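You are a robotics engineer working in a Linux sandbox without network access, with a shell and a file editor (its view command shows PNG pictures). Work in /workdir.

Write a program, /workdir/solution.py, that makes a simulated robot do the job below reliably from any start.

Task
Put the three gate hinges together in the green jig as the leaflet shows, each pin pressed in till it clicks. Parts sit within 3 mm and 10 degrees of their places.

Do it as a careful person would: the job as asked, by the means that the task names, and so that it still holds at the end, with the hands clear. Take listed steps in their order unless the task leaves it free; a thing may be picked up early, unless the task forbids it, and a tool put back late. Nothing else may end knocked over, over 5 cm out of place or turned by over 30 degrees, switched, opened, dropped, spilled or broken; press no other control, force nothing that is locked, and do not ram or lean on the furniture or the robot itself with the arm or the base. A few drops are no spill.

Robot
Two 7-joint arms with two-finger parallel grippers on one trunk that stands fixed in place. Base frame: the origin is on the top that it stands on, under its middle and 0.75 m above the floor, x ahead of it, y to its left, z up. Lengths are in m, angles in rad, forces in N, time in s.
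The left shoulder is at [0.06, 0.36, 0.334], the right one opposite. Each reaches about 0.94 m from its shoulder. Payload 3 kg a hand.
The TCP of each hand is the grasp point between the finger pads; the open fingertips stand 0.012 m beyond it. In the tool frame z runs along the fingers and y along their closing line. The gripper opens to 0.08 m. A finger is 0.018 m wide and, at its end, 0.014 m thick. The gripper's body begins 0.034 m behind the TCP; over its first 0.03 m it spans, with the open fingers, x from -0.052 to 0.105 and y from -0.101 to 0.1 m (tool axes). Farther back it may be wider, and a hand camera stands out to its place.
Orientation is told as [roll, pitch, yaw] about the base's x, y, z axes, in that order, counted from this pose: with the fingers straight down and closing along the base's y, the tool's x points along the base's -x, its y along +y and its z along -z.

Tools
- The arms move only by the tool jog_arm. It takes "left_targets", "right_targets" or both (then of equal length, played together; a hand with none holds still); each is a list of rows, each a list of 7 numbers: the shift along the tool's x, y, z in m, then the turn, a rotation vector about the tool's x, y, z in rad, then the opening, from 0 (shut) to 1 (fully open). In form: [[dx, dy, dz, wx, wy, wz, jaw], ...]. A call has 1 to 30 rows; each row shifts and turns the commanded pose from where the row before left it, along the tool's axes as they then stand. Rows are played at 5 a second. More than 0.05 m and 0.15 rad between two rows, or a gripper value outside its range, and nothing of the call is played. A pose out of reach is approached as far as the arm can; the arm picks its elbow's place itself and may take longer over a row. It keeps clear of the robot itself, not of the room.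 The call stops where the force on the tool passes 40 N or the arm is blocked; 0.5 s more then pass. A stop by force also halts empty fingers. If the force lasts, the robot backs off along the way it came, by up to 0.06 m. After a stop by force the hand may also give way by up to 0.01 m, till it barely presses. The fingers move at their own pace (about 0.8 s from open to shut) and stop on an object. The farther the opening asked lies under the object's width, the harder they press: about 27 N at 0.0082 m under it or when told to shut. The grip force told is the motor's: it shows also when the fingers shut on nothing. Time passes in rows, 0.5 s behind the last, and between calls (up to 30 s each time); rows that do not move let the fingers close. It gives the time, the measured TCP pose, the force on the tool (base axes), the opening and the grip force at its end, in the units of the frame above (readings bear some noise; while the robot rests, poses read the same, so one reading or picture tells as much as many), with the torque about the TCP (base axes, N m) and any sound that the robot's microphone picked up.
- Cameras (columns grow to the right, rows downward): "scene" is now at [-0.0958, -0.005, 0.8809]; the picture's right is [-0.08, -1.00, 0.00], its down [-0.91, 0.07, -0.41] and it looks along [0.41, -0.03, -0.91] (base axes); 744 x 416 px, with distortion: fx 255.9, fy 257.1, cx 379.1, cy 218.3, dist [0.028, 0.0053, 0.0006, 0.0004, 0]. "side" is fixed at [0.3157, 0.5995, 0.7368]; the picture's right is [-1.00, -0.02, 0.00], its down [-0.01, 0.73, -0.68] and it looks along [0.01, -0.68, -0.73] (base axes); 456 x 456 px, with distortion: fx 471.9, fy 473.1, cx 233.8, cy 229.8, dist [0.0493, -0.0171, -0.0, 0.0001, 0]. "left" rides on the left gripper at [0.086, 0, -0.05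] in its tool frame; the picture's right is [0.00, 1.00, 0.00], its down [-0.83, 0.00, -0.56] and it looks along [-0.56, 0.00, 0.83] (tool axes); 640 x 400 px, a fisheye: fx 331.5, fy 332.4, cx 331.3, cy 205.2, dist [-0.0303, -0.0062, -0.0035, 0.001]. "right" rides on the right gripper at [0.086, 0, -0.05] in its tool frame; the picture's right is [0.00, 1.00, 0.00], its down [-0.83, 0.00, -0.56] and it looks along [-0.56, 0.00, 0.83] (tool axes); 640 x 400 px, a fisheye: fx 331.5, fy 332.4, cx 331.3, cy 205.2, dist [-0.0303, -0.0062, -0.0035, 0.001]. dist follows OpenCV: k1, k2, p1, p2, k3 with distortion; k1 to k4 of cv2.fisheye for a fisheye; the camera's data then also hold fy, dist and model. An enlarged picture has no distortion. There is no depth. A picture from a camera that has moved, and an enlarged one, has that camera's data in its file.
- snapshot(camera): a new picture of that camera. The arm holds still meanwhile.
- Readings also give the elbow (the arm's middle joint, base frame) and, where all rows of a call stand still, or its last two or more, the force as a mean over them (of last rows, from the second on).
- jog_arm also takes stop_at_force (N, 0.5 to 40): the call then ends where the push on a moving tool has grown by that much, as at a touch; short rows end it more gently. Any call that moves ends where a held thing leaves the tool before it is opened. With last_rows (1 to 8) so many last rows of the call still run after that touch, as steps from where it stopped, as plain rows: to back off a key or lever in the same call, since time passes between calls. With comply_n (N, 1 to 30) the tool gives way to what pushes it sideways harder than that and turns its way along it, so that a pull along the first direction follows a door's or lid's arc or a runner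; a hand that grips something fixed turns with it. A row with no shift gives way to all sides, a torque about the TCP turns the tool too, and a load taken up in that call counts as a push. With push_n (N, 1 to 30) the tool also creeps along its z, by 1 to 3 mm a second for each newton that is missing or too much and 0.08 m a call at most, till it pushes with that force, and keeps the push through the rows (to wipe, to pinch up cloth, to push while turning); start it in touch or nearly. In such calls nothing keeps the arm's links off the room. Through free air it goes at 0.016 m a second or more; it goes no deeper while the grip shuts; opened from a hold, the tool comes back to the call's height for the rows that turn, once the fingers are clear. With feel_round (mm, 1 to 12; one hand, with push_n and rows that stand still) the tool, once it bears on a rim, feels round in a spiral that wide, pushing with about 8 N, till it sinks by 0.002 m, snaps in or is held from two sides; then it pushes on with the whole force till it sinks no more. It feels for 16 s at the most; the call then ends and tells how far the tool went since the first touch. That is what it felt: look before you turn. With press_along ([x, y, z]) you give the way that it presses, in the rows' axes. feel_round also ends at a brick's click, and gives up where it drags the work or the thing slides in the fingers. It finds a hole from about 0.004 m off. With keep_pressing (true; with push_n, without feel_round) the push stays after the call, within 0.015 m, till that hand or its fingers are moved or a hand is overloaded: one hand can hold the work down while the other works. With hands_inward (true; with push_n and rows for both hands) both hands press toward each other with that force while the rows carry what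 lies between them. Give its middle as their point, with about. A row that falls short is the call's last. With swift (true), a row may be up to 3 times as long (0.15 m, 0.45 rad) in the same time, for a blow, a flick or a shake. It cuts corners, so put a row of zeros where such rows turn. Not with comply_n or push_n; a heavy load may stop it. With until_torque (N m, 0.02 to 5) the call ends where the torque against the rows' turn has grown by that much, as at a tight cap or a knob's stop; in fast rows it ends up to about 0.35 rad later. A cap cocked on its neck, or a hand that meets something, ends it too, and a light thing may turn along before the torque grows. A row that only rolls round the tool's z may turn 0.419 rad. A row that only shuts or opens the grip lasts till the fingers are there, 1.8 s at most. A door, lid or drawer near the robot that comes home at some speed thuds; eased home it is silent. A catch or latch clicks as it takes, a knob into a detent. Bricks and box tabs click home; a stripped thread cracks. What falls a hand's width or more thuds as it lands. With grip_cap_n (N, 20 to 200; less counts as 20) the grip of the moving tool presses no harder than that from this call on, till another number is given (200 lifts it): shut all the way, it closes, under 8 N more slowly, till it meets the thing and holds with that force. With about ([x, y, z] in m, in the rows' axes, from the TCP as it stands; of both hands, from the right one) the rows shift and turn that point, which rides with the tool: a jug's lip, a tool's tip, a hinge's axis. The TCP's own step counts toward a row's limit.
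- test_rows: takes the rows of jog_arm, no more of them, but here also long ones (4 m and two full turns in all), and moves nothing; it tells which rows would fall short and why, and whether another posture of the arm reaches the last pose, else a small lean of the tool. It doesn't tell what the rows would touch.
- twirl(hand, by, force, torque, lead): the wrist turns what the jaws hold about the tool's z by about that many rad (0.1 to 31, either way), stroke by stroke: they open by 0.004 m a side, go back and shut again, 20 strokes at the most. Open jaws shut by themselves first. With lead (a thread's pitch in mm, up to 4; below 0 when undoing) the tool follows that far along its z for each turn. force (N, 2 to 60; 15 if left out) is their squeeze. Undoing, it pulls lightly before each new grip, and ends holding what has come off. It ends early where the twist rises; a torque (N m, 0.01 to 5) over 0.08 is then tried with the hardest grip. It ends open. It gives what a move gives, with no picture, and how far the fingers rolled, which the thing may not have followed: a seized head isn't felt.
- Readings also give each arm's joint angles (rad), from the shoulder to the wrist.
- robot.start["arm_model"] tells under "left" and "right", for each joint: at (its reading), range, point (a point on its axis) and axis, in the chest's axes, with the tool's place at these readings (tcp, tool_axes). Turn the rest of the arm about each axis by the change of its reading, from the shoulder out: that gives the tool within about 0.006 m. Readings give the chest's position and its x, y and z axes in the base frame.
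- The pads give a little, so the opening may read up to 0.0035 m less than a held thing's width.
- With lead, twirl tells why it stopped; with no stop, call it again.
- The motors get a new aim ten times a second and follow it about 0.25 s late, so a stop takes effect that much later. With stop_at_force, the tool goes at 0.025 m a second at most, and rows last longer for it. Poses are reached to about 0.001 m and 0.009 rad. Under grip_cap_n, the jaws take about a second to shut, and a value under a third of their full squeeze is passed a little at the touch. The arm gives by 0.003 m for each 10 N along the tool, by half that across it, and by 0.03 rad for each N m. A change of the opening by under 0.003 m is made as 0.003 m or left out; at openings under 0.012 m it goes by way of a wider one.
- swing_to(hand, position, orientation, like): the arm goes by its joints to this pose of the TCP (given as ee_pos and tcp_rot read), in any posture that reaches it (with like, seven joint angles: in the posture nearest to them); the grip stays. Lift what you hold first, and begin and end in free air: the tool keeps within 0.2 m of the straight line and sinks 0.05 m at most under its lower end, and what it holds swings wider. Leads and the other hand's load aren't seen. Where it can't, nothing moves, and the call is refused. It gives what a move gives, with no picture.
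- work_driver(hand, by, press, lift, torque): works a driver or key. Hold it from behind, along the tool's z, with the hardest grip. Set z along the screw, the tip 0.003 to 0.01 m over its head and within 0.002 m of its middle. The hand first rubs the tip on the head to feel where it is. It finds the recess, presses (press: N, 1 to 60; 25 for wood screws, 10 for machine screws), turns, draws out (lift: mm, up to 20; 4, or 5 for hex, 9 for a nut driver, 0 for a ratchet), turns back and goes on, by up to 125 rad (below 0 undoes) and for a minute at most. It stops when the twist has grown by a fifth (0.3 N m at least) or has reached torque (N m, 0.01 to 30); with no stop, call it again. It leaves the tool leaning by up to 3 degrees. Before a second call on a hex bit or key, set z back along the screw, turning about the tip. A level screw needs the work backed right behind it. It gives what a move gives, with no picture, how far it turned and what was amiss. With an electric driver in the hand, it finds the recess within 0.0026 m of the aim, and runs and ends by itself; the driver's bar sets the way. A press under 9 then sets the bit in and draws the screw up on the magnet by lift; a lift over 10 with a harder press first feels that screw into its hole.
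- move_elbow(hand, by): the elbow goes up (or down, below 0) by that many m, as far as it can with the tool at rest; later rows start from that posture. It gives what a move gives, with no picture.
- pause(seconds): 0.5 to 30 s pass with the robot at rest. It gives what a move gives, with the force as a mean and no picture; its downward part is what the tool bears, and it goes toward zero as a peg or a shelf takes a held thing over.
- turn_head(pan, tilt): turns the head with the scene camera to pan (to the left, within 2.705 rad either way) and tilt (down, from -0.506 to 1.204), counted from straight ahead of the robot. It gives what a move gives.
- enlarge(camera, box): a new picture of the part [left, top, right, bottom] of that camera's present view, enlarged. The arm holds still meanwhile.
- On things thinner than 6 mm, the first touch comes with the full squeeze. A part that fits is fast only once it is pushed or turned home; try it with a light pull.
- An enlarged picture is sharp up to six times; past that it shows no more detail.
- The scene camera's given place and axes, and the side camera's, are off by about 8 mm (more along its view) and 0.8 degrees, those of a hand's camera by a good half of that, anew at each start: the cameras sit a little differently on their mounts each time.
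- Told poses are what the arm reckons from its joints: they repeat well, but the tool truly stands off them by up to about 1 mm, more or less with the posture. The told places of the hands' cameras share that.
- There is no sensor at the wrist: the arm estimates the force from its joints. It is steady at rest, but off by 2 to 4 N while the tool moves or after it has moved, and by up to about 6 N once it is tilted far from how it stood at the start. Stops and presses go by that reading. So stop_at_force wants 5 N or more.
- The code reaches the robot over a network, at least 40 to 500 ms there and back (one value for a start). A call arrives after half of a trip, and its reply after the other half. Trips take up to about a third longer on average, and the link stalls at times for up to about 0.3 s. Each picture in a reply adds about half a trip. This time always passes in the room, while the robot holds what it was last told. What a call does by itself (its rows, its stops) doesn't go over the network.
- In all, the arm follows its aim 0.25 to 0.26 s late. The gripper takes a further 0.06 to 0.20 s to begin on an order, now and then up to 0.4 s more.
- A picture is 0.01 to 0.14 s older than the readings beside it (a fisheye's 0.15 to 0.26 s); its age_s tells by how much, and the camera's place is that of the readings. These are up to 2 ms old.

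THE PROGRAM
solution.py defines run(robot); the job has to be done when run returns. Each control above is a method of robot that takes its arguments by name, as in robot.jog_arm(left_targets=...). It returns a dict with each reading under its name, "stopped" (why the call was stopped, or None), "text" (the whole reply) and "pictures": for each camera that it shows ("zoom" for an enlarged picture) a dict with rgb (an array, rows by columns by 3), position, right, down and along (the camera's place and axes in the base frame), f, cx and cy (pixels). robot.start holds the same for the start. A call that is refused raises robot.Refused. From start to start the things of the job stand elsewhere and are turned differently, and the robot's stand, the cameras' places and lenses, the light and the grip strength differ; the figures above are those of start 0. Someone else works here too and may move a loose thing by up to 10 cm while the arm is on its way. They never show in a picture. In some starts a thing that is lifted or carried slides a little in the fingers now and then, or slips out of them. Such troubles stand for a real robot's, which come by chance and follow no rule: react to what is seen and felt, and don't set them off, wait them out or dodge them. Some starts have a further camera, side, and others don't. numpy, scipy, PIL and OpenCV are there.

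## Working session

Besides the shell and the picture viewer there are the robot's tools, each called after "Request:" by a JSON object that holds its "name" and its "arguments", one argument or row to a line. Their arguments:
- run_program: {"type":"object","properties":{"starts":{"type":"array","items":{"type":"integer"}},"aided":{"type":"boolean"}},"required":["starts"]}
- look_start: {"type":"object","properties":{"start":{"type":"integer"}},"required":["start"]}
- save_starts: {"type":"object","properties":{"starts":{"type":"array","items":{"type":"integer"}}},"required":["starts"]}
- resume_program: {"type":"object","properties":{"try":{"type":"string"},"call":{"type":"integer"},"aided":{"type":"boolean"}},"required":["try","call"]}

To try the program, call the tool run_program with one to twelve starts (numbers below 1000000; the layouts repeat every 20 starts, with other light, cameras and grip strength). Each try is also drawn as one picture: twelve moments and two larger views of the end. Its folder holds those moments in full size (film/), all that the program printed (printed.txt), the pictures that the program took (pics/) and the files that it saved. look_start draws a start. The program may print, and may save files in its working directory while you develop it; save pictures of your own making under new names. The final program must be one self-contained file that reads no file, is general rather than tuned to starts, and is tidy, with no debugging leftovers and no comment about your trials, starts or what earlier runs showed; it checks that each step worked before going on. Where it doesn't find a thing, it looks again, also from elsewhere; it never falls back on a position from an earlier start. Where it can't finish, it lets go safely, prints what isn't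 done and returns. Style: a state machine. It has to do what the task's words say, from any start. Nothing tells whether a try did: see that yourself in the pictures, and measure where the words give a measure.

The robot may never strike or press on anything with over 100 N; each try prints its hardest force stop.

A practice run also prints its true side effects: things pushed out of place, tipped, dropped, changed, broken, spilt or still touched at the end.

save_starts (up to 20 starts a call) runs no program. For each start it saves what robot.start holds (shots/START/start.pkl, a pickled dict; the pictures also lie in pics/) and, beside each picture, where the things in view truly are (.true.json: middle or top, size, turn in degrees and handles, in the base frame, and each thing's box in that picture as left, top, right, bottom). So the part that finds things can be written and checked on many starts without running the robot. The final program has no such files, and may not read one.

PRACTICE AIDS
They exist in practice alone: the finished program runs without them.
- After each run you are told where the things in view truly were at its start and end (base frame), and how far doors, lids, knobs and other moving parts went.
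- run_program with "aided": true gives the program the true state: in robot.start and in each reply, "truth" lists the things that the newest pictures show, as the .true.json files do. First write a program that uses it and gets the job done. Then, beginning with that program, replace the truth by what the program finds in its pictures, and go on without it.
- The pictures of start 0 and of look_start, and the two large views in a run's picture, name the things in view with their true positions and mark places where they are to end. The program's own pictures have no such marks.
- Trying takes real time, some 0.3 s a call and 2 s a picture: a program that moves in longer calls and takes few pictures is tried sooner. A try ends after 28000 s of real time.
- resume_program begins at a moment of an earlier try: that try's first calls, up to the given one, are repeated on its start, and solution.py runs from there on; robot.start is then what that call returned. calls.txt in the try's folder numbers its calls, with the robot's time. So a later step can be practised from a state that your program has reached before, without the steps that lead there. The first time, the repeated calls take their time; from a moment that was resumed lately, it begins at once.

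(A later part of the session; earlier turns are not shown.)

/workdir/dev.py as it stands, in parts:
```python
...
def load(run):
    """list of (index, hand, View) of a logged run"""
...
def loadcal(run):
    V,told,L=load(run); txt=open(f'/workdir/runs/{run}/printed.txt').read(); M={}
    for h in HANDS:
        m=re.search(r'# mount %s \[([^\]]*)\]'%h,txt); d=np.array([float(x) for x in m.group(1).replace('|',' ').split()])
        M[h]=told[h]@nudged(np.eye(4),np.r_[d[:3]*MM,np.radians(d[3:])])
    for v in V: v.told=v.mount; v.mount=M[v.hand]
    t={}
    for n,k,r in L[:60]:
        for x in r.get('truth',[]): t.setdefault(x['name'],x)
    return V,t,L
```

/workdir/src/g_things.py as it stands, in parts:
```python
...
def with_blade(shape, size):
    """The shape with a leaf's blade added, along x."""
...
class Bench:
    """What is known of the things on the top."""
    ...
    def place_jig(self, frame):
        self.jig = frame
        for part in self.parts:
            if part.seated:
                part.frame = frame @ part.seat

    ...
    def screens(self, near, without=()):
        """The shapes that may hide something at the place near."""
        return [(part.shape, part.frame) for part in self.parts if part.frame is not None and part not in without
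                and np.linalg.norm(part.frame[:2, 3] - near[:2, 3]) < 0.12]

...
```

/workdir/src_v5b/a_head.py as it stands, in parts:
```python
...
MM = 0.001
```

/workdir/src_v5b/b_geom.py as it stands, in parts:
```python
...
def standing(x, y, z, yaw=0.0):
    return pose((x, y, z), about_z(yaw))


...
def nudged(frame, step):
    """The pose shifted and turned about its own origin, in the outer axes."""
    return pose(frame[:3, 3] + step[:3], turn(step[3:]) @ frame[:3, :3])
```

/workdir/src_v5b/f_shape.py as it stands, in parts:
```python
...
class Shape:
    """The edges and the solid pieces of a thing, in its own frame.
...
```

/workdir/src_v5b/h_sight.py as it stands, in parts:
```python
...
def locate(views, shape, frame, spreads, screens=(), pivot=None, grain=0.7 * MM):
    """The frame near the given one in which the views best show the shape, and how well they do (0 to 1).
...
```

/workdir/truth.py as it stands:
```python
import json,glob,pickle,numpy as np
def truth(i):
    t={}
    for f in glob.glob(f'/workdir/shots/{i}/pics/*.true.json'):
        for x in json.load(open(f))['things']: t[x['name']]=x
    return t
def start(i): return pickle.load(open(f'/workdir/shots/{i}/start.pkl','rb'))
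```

```bash
cd /workdir; for t in see_seat see_socket; do grep -h "^# $t " runs/02[5-9]*/printed.txt | sed -E 's/.* q ([0-9.]+).*/\1/' | sort -n | awk '{a[NR]=$1}END{print NR,a[1],a[2],a[3],a[4],a[5],a[int(NR/20)],a[int(NR/2)]}'; done; awk '/FAULT jig pitch/{f=1} f&&/see_s/&&c++<4' runs/030_start3/printed.txt; tail -32 runs/030_start3/printed.txt | grep -E '^# ' | cut -c1-120; grep -h '^# note .* leaf' runs/02[5-9]*/printed.txt | grep True | sed -E 's/.*True \[([0-9.]+).*/\1/' | grep -E '^0' | sort -n | awk '{a[NR]=$1}END{print NR,a[1],a[2],a[3],a[4],a[5],a[int(NR/20)],a[int(NR/2)]}'; cat harness2.py | head -50
```

```text
218 0.08 0.27 0.43 0.45 0.47 0.57 0.74
681 0.28 0.43 0.44 0.44 0.45 0.51 0.62
# see_socket [-1.3 0.7 0.1 | -0.0 -0.0 0.0] q 0.36
# see_seat [-0.0 0.0 0.1 | -0.0 -0.0 -0.0] q 0.26
# see_socket [-1.2 0.8 -0.1 | -0.0 -0.0 0.0] q 0.37
# see_seat [-0.0 -0.0 -0.0 | -0.0 -0.0 0.0] q 0.27
# find_jig [1.5 0.4 1.6 | 0.0 -0.0 1.1] q 0.28
# see_held [-0.2 -0.3 -0.1 | 0.2 -0.4 0.1] q 0.55 5
# see_socket [0.6 0.3 0.0 | -0.0 -0.0 0.0] q 0.54
# see_seat [-0.1 0.2 0.7 | -0.2 -0.1 -0.0] q 0.73
# miss [-0.0 0.4 -0.0 | 0.2 0.1 -0.1] True
# see_socket [0.8 -0.2 -0.0 | -0.0 -0.0 0.1] q 0.51
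# note large upper leaf [-0.2 0.1 0.3 | 0.3 -0.0 0.1] True [0.56 0.43 0.37 0.39]
# see_socket [0.8 0.3 -0.1 | -0.0 0.0 -0.0] q 0.53
# note small upper leaf [-0.2 -0.6 0.3 | 1.4 0.1 1.1] True [0.45 0.39 0.42 0.27]
# see_socket [0.9 0.6 0.0 | -0.0 -0.0 0.1] q 0.54
# note medium upper leaf [-1.0 -1.1 0.4 | 1.3 -0.7 2.0] True [0.44 0.42 0.33 0.33]
# see_socket [1.0 0.8 -0.0 | 0.0 0.0 0.1] q 0.59
# note large upper leaf [-0.1 0.1 -0.1 | 0.2 -0.4 -0.1] True [0.62 0.51 0.35 0.28]
224 0.36 0.41 0.43 0.47 0.49 0.52 0.64


# ---- development spy (not part of the final program)
KEEP_RGB=True; VERBOSE=True
def mm(d): return '[%s | %s]'%(' '.join('%.1f'%(v*1000) for v in d[:3]),' '.join('%.1f'%np.degrees(v) for v in d[3:]))
import sys as _sys
_locate=locate
def locate(views,shape,frame,*a,**k):
    f,q=_locate(views,shape,frame,*a,**k); who=_sys._getframe(1).f_code.co_name
    if who not in('see_held','see_in_jig'): print('#',who,mm(difference(frame,f)),'q %.2f'%q)
    else: _Q.append(q)
    return f,q
_Q=[]
_sh=Job.see_held
def _see_held(self,*a):
    b=self.held; _Q.clear()
    try: _sh(self,*a)
    finally: print('# see_held',mm(difference(b,self.held)),'q %.2f'%max(_Q+[0]),len(_Q))
Job.see_held=_see_held
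def _traced(name):
    f=getattr(Job,name)
    def g(self):
        if name=='approach': print('=====',self.part.name,np.round(self.part.frame[:3,3],4),'%.0f'%np.degrees(yaw_of(self.part.frame)))
        elif name!='next_part': print('--',name)
        return f(self)
    setattr(Job,name,g)
for _s in State:
    if _s is not State.DONE: _traced(_s.name.lower())
_cg=Job.choose_grip
def _choose(self):
    c=_cg(self); print('# grip',gname(self),'cost %.2f slack %.0f'%(self.grip.cost+c[0].cost,c[0].slack*1e3)); return c
Job.choose_grip=_choose
_so=share_out
def share_out(parts,found):
    r=_so(parts,found)
    for p,fits in zip(parts,found): print('# found',p.name,*(('%.2f'%r[p][0],np.round(r[p][1][:3,3],4),'%.0f'%np.degrees(yaw_of(r[p][1]))) if p in r else ()),np.round(sorted(-q for q,_ in fits)[:4],2)*-1)
    return r
_nt=Bench.note
def _note(self,p,f):
    _nt(self,p,f); print("# note",p.name,None if f is None else mm(difference(self.jig@p.seat,f)),p.seated,np.round(_Q[-len(p.hang_heights()):],2))
Bench.note=_note
_lo=Job.lower
def _lower(self,*a):
    r=_lo(self,*a); print('# miss',mm(difference(self.goal,self.rig.tool(self.hand))),r); return r
Job.lower=_lower
_cal=Scout.calibrate
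def _calibrate(self,h):
    _cal(self,h); d=inverse(self.eyes.told[h])@self.eyes.mount[h]; d=difference(np.eye(4),d)
    print('# mount',h,'[%s | %s]'%(' '.join('%.3f'%(v*1000) for v in d[:3]),' '.join('%.3f'%np.degrees(v) for v in d[3:])),'jig',self.bench.jig[:3,3],np.degrees(yaw_of(self.bench.jig)))
Scout.calibrate=_calibrate
```

```bash
cd /workdir; grep -E -B12 '^# see_seat .* q 0\.(08|27)|^# see_socket .* q 0.28' runs/02[5-9]*/printed.txt | grep -E 'see_s|see_held' | cut -c1-110; grep -h -E -B30 '^# see_seat .* q 0\.(08|27)' runs/02[5-9]*/printed.txt | grep =====; cat > t90.py <<'E'
import sys,re
from dev import *
def ctx(run):
    V,told,L=load(run); t=open(f'runs/{run}/printed.txt').read(); M={}
    for h,a,j,y in re.findall(r'# mount (\w+) \[([^\]]*)\] jig \[([^\]]*)\] (\S+)',t):
        a=np.array(a.replace('|',' ').split(),float); M[h]=told[h]@nudged(np.eye(4),np.r_[a[:3]/1e3,np.radians(a[3:])]); jig=standing(*np.array(j.split(),float),np.radians(float(y)))
    for v in V: v.mount=M[v.hand]
    return V,jig
for run in sys.argv[1:]:
    V,jig0=ctx(run); B=Bench(); out=[]
    for p in B.parts: p.seated=True
    B.place_jig(jig0)
    for v,p in zip(V[-3:],B.parts[9:]):
        jig,s=locate([v],B.jig_shape,jig0,(1.5*MM,1.5*MM,.7*MM,.003,.003,.005),B.screens(p.frame)); seat=jig@p.seat; scr=[(B.jig_shape,jig),*B.screens(seat,[p])]
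        f,q=locate([v],p.shape,seat,(MM,MM,1.5*MM,.02,.02,.04),scr); bl=with_blade(Shape(),p.size); sp=(.2*MM,)*3+(.003,.003,.02)
        out.append('%.2f b%.2f (%s)'%(q,locate([v],bl,f,sp,scr+[(p.core,f)])[1],' '.join('%.2f'%locate([v],bl,f@standing(0,0,0,a),sp,scr+[(p.core,f)])[1] for a in(-.6,-.2,.2,.6))))
    print(run,*out,flush=True)
E
export OMP_NUM_THREADS=1; R=$(cd runs; grep -l 'All three' 026*/printed.txt | cut -d/ -f1); python3 t90.py 030_start3 $R 2>&1 | sed 's/0\././g'
```

```text
runs/026_start106/printed.txt-# see_held [-0.4 -0.4 -0.1 | 0.3 -0.2 -0.0] q 0.67 5
runs/026_start106/printed.txt-# see_held [-0.2 0.1 0.0 | -0.0 -0.0 0.0] q 0.64 5
runs/026_start106/printed.txt-# see_socket [0.7 -0.0 -0.2 | -0.0 0.0 0.0] q 0.69
runs/026_start106/printed.txt:# see_seat [0.1 -0.0 -0.1 | 0.0 0.1 -0.0] q 0.08
runs/026_start115/printed.txt-# see_held [0.4 -0.1 -0.1 | 0.1 0.2 0.2] q 0.57 5
runs/026_start115/printed.txt-# see_socket [-0.0 -0.5 0.4 | 0.0 -0.0 -0.0] q 0.56
runs/026_start115/printed.txt:# see_socket [-0.4 -0.8 0.2 | 0.0 -0.0 -0.0] q 0.28
runs/029_start4/printed.txt-# see_held [-1.1 -0.5 -0.3 | -0.4 -0.4 0.2] q 0.58 5
runs/029_start4/printed.txt-# see_held [0.1 -0.1 -0.0 | -0.0 0.1 0.2] q 0.57 5
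runs/029_start4/printed.txt-# see_socket [-0.2 0.4 -0.2 | -0.0 0.0 0.1] q 0.61
runs/029_start4/printed.txt:# see_seat [-0.0 0.1 0.2 | -0.0 -0.1 0.0] q 0.27
===== large upper leaf [ 0.2787 -0.1179  0.011 ] 70
===== large upper leaf [0.3911 0.1935 0.011 ] 179
Traceback (most recent call last):
  File "/workdir/t9.py", line 10, in <module>
    V,jig0=ctx(run); B=Bench(); out=[]
           ~~~^^^^^
  File "/workdir/t9.py", line 4, in ctx
    V,told,L=load(run); t=open(f'runs/{run}/printed.txt').read(); M={}
             ~~~~^^^^^
  File "/workdir/dev.py", line 14, in load
    h=k['camera']; p=dict(list(r['pictures'].values())[0]); p['rgb']=p['rgb'] if p['rgb'].ndim==3 else cv2.imdecode(p['rgb'],1); v=View(p,told[h],told[h],rig.opening(h)); v.hand=h; v.i=i; out.append(v)
                                                                                 ~^^^^^^^
KeyError: 'rgb'
```

```bash
cd /workdir && wc -l src/*.py && cat dev.sh build.sh && cat t90.py
```

```text
    16 src/a_head.py
    74 src/b_geom.py
   109 src/c_kin.py
   144 src/d_space.py
   104 src/e_rig.py
    82 src/f_shape.py
   410 src/g_things.py
   211 src/h_sight.py
   150 src/h_sweep.py
   126 src/i_pilot.py
    93 src/i_regrip.py
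   279 src/j_scout.py
   478 src/k_job.py
  2276 total
#!/bin/bash
cd /workdir; ./build.sh src/[a-k]_*.py harness2.py "$@" harness.py && python3 -c "import solution"
#!/bin/bash
cd /workdir; cat "$@" > solution.py
import sys,re
from dev import *
def ctx(run):
    V,told,L=load(run); t=open(f'runs/{run}/printed.txt').read(); M={}
    for h,a,j,y in re.findall(r'# mount (\w+) \[([^\]]*)\] jig \[([^\]]*)\] (\S+)',t):
        a=np.array(a.replace('|',' ').split(),float); M[h]=told[h]@nudged(np.eye(4),np.r_[a[:3]/1e3,np.radians(a[3:])]); jig=standing(*np.array(j.split(),float),np.radians(float(y)))
    for v in V: v.mount=M[v.hand]
    return V,jig
for run in sys.argv[1:]:
    V,jig0=ctx(run); B=Bench(); out=[]
    for p in B.parts: p.seated=True
    B.place_jig(jig0)
    for v,p in zip(V[-3:],B.parts[9:]):
        jig,s=locate([v],B.jig_shape,jig0,(1.5*MM,1.5*MM,.7*MM,.003,.003,.005),B.screens(p.frame)); seat=jig@p.seat; scr=[(B.jig_shape,jig),*B.screens(seat,[p])]
        f,q=locate([v],p.shape,seat,(MM,MM,1.5*MM,.02,.02,.04),scr); bl=with_blade(Shape(),p.size); sp=(.2*MM,)*3+(.003,.003,.02)
        out.append('%.2f b%.2f (%s)'%(q,locate([v],bl,f,sp,scr+[(p.core,f)])[1],' '.join('%.2f'%locate([v],bl,f@standing(0,0,0,a),sp,scr+[(p.core,f)])[1] for a in(-.6,-.2,.2,.6))))
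    print(run,*out,flush=True)
```

```bash
cd /workdir && cat src/j_scout.py
```

```text
# ---------------------------------------------------------------- finding things

SEEN, BARELY = 0.35, 0.16
ROUGHLY = (0.008, 0.008, 0.005, 0.008, 0.008, 0.03)
OVERVIEW_HEIGHT = 0.36
SCAN_PLACES = (("right", 0.23, -0.25), ("right", 0.31, -0.4), ("left", 0.31, 0.12), ("left", 0.23, 0.28))
MORE_PLACES = (("right", 0.33, -0.2), ("right", 0.22, -0.45), ("right", 0.28, -0.05),
               ("left", 0.2, 0.1), ("left", 0.35, 0.35))


def sightings(plans, part, shape, levels, area, count=8):
    """Where the part may stand upright, each place with how well the views bear it out."""
    found, tilt = [], 0.004 if part.reach else 0.01
    for _, frame in sweep(plans, shape, [standing(0, 0, level) for level in levels], area, count) if plans else []:
        if any(apart(frame, lead) < 4 * MM for lead in part.false_leads):
            continue
        near = [plan for plan in plans if plan.covers(around(frame[:3, 3], 0.07))]
        found.append(max((confirm(near, part.shape if part.reach else shape, frame @ standing(0, 0, 0, yaw),
                                  np.array([MM, MM, 0.7 * MM, tilt, tilt, 0.03 * (part.reach > 0)]))
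                          for yaw in (blade_yaws(near, part.size, frame) if part.reach and near else [0.0])),
                         key=lambda fit: fit[0]))
    return found


def mouth_shows(view, part, frame):
    """1 if the view shows the mouth of a bore in the part's top end, -1 if that end is plain, 0 if it is not in sight."""
    toward = unit(apply(inverse(frame), view.camera[:3, 3]) - part.length * UP)
    spokes = about_z(np.add.outer((0, np.pi), np.linspace(-0.4, 0.4, 5)).ravel()) @ unit(np.cross(toward, UP))
    radii = PIN_RADIUS[part.size] + np.linspace(-1.5, 2, 15) * MM
    pixels = view.pixels(apply(inverse(view.camera) @ frame, part.length * UP + spokes[:, None] * radii[:, None]))
    if toward[2] < 0.13 or not view.holds(pixels).all():
        return 0
    shades = np.sqrt(sample(cv2.GaussianBlur(view.image, (0, 0), 1), pixels) + 10)
    return np.sign(np.median(np.ptp(shades, axis=1)) - 0.7)


def right_way_round(views, part, frame, before):
    """The frame of a pin or lower leaf, or the flipped one: by the mouth of the bore, else by how it was before."""
    def evidence(way):
        seen = sum(mouth_shows(view, part, way) for view in views if part.reach)
        return 10 * seen + (0 if before is None else way[:3, 2] @ before[:3, 2] - 10 * apart(way, before))

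    return max(frame, part.flipped(frame), key=evidence) if part.kind in ("pin", "lower leaf") else frame


def fallen(bench, part, views, place):
    """How well the views show the part near a place, lying in whatever way, and its frame."""
    def fit(seed, spreads=(2 * MM, 2 * MM, 4 * MM, 0.1, 0.1, 0.08), doubt=0.06):
        shape, screens = part.looks(seed), bench.screens(seed, [part])
        frame, _ = locate(views, shape, seed, spreads, screens, part.pivot(seed), 1.2 * MM)
        doubt += 0.05 * sum(apart(part.pivot(frame), part.pivot(lead)) < 4 * MM for lead in part.false_leads)
        return weakest_share(views, shape, frame, screens) * bench.can_rest(part, frame) - doubt, frame

    def level_fit(seed):
        return fit(part.levelled(seed), (2 * MM, 2 * MM, 0.2 * MM, 0.005, 0.005, 0.08), 0.0)

    def best(fits, count):
        return sorted(fits, key=lambda each: -each[0])[:count]

    fits = [level_fit(seed) for seed in (part.lost_at, part.home) if seed is not None and apart(seed, pose(place)) < 0.06]
    if not any(share > SEEN for share, _ in fits):
        plans, rests = [Plan(view, (2.2 if part.reach else 1.2) * MM) for view in views], part.rests()
        for plan in plans:
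            plan.percent[:, plan.within(bench.spans())] = 0
        for shape in dict.fromkeys([part.shape, part.side_shape]):
            alike = [rest for rest in rests if part.looks(rest) is shape]
            seeds = sweep(plans, shape, alike, around(place, 0.04), 24, possible=lambda seed: bench.bears(part, seed))
            fits += [fit(seed) for _, seed in seeds]
        fits += [level_fit(frame) for _, frame in best(fits, 16)]
        moves = [pose(by * MM * UP) for by in (-15, -6, 0, 6, 15)]
        moves += [part.flipped(move) for move in moves] if part.reach else [pose((0, by * MM, 0)) for by in (-9, -4, 4, 9)]
        for count, refit in ((3, fit), (2, level_fit)):
            fits += [refit(part.plainest(frame) @ move) for _, frame in best(fits, count) for move in moves]
    share, frame = best(fits + [(0.0, pose(place))], 1)[0]
    return share, part.upright(part.plainest(right_way_round(views, part, frame, part.lost_at)))


def share_out(parts, found):
    """Give each part one of its sightings, no two of them at one place. Gives shares and frames."""
    places, table = [], {}
    for row, fits in enumerate(found):
        for share, frame in sorted(fits, key=lambda fit: fit[0]):
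            column = next((i for i, place in enumerate(places) if apart(place, frame) < 0.015), len(places))
            places[column:column + 1] = places[column:column + 1] or [frame]
            table[row, column] = share, frame
    shares = np.zeros((len(parts), len(places)))
    for cell, (share, _) in table.items():
        shares[cell] = share
    cells = zip(*linear_sum_assignment(shares, maximize=True))
    return {parts[cell[0]]: table[cell] for cell in cells if cell in table}


class Scout:
    """Looks over the top with the hand cameras and keeps the bench up to date."""

    def __init__(self, pilot, eyes):
        self.pilot, self.eyes, self.rig, self.bench = pilot, eyes, pilot.rig, pilot.bench
        self.overview = []

    def view_from(self, hand, tools):
        self.pilot.take_up(self.pilot.stances(hand, tools))
        return self.eyes.whole(hand)

    def hover(self, hands, place, distance, heading=0.0):
        """Bring one of the hands' cameras to look down on a place; gives that hand."""
        choices = []
        for hand, (pitch, cost) in product(hands, ((0.43, 0.0), (0.15, 0.3))):
            tools = [tool_down((0, 0, 0), heading + by, pitch) for by in (0, -0.3, 0.3)]
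            aim = self.eyes.mount[hand] @ pose(distance * unit(np.array([0, -0.17, 1])))
            tools = [shifted(tool, (*place[:2], 0) - (tool @ aim)[:3, 3]) for tool in tools]
            choices += [stance._replace(cost=stance.cost + cost) for stance in self.pilot.stances(hand, tools)]
        return self.pilot.take_up(sorted(choices, key=lambda stance: stance.cost)).hand

    def scan(self, hands, place, distance=0.36, heading=0.0):
        """Plans of the top round a place; none where no camera gets there."""
        try:
            hand = self.hover(hands, place, distance, heading)
        except Trouble:
            return []
        return [Plan(view, 0.8 * MM) for view in self.eyes.tiles(hand)]

    def survey(self, aside):
        """Find the leaflet and the jig, from high above."""
        for hand in HANDS:
            tool = self.rig.tool(hand)
            self.rig.jog(hand, shifted(tool, max(0, OVERVIEW_HEIGHT + 0.01 - tool[2, 3]) * UP), strides=0.04)
        self.overview = [(hand, self.view_from(hand, [tool_down((0.36, side * aside, OVERVIEW_HEIGHT), 0, pitch)]))
                         for (hand, side), pitch in product(zip(HANDS, (1, -1)), (0, 0.45))]
        self.find_jig([view for _, view in self.overview])
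        self.find_leaflet()

    def find_leaflet(self):
        for hand, view in self.overview:
            view.mount = self.eyes.mount[hand]
        plans = [Plan(view, 4 * MM, margin=0.5) for _, view in self.overview]
        rests = [standing(0, 0, 0, yaw) for yaw in np.radians(np.arange(-45, 46, 1.5))]
        (merit, frame), = sweep(plans, leaflet_shape(), rests, np.array([(0.25, -0.45), (0.62, 0.45)]), 1, tile=2)
        if merit < 0.12:
            raise Trouble("the leaflet is not in sight")
        self.bench.leaflet = frame

    def find_jig(self, views):
        bench, groups = self.bench, []
        for frame in green_plates([Plan(view, 2 * MM) for view in views]):
            screens = [(part.shape, frame @ part.seat) for part in bench.parts if part.seated]
            fits = [locate([view], bench.jig_shape, frame, ROUGHLY, screens, grain=1.5 * MM) for view in views]
            groups.append((sum(share for _, share in fits), frame, [fit for fit, share in fits if share > SEEN]))
        _, frame, fits = max(groups, key=lambda group: group[0])
        if not fits:
            raise Trouble("the jig is not in sight")
        x, y, _, _, _, by = np.mean([difference(frame, fit) for fit in fits], 0)
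        bench.place_jig(nudged(frame, np.array([x, y, 0, 0, 0, by])))

    def find_jig_again(self):
        """Look for the jig round its last place; gives the hand that stays above it."""
        place = self.bench.jig[:3, 3]
        views = []
        for aside, heading in ((-0.06, 0.5), (0.03, -0.5)):
            hand = self.hover(HANDS, (max(place[0], 0.24), place[1] + aside), 0.38, heading)
            views.append(self.eyes.whole(hand))
        self.find_jig(views)
        return hand

    def calibrate(self, hand):
        """Find how the camera truly sits on the hand, by looking at the jig from three sides."""
        bench, eyes, seen = self.bench, self.eyes, []
        for along, yaw in ((-0.045, 0.4), (0.045, 2.5), (0, -1.7)):
            tools = [tool_down(apply(bench.jig, (0, along, 0.14)), yaw + by) for by in (-0.35, 0, 0.35)]
            try:
                whole = self.view_from(hand, tools)
            except Trouble:
                continue
            frame, _ = locate([whole], bench.jig_shape, bench.jig, ROUGHLY, grain=1.5 * MM)
            views = [eyes.close(hand, apply(frame, rectangle(-0.035, 0.04, y - 0.02, y + 0.02, 0.02))) for y in SOCKETS[::2, 1]]
            frame, share = locate(views, bench.jig_shape, frame, (MM, MM, 2 * MM, 0.005, 0.005, 0.005))
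            if share > SEEN:
                seen.append((views[0].tool, inverse(views[0].camera) @ frame))
        if len(seen) < 2:
            raise Trouble(f"the {hand} camera does not find the jig")

        def mount(values):
            return eyes.told[hand] @ nudged(np.eye(4), values[:6])

        def gaps(values):
            jig = nudged(bench.jig, values[6:])
            misses = [difference(jig, tool @ mount(values) @ local) * (1, 1, 1, 0.1, 0.1, 0.1) for tool, local in seen]
            return np.concatenate([*misses, values[8:11] * (10, 1, 1), values[3:6] * 0.01]) / MM

        values = least_squares(gaps, np.zeros(12)).x
        eyes.mount[hand] = mount(values)
        bench.place_jig(nudged(bench.jig, values[6:]))

    def find_parts(self):
        """Find the parts that are still on their boards."""
        bench, plans = self.bench, []
        parts = [part for part in bench.parts if not part.seated]
        area = np.array([WORK_AREA[0], (min(WORK_AREA[1, 0], bench.leaflet[0, 3] + 0.05), WORK_AREA[1, 1])])
        for places, heading in ((SCAN_PLACES, 0.0), (MORE_PLACES, 0.6)):
            for hand, x, y in places:
                plans += self.scan([hand], (x, y), heading=heading * np.sign(y))
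            found = share_out(parts, [sightings(plans, part, part.core, [part.store_level], area) for part in parts])
            found = {part: standing(*frame[:2, 3], part.store_level, yaw_of(frame))
                     for part, (share, frame) in found.items() if share > 0.25}
            if len(found) == len(parts):
                break
        for board, _ in bench.boards():
            moves = [frame[:3, 3] - part.home[:3, 3] for part, frame in found.items() if part.kind in board.kinds]
            if len(moves) >= 3:
                bench.shift_board(board, np.median(moves, 0))
        for part in parts:
            if part not in found:
                part.lose(part.lost_at if part.frame is None else part.frame)
            elif part.home is None or apart(found[part], part.home) < 0.01:
                part.frame = part.home = found[part]
            else:
                part.frame = found[part]
        bench.surveyed = True

    def changes(self, count=8):
        """The places where the top shows most edges that the survey did not show and no known part explains."""
        grain, parts = 2 * MM, [part for part in self.bench.parts if part.home is not None]
        places = grid(WORK_AREA, grain)
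        spans = self.bench.spans() + [part.points(part.home) for part in parts if not part.reach]
        uncovered = [part.points(part.home) for part in parts if part.reach]
        news, sight = np.zeros((2, *places.shape[:2]), np.float32)
        for hand, before in self.overview:
            try:
                old, new = Plan(before, grain), Plan(self.view_from(hand, [before.tool]), grain)
            except Trouble:
                continue
            gain = new.percent[(..., *new.cells(places))] - maximum_filter(old.percent, (1, 3, 3))[(..., *old.cells(places))]
            open_to_view = old.shows(places) & new.shows(places) & ~new.within(spans, 6 * MM)[new.cells(places)]
            news += open_to_view * np.maximum(gain.max(0) - 15, 0) / (1 + new.within(uncovered)[new.cells(places)])
            sight += open_to_view
        news = cv2.GaussianBlur(news / (sight + 0.5), (0, 0), 0.012 / grain)
        peaks = news == maximum_filter(news, int(0.06 / grain))
        return places[peaks][np.argsort(-news[peaks])[:count]]

    def look_for(self, part, place):
        """Look at a place from three sides; gives how well the part shows there, and its frame."""
        bench, views, place = self.bench, [], np.r_[place[:2], 0.02]
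        for ahead, aside in ((0, 0.08), (0, -0.08), (-0.06, 0)):
            try:
                hand = self.hover(HANDS, (np.clip(place[0], 0.26, 0.42) + ahead, place[1] + aside), 0.27, 4 * aside)
            except Trouble:
                continue
            views.append(self.eyes.close(hand, place, 0.085))
        if not views:
            return 0.0, None
        # A falling part may have knocked its neighbours over.
        for other in bench.parts:
            if other.frame is not None and not other.seated and apart(other.pivot(other.frame), pose(place)) < 0.08:
                spreads, screens = (MM, MM, MM, 0.005, 0.005, 0.03), bench.screens(other.frame, [other])
                if locate(views, other.looks(other.frame), other.frame, spreads, screens)[1] < 0.2:
                    other.lose(other.frame)
        return fallen(bench, part, views, place)

    def search(self, part):
        """Look for a part where it was lost, at its home, then wherever the top has changed; gives its frame."""
        def places():
            yield from (apply(frame, part.middle) for frame in (part.lost_at, part.home) if frame is not None)
            yield from self.changes()

        def unmoved(frame):
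            return part.lost_at is not None and np.linalg.norm(part.pivot(frame) - part.pivot(part.lost_at)) < 6 * MM

        for hand in HANDS:
            self.rig.set_opening(hand, FULL_OPENING)
        share, frame = 0.0, None
        for count, place in enumerate(places()):
            share, frame = max((share, frame), self.look_for(part, place), key=lambda fit: fit[0])
            if share > min(SEEN, 0.39 - 0.025 * count) or share > BARELY and unmoved(frame):
                break
        if share < BARELY:
            self.bench.surveyed = False
            raise Trouble(f"the {part.name} is nowhere in sight")
        return frame
```

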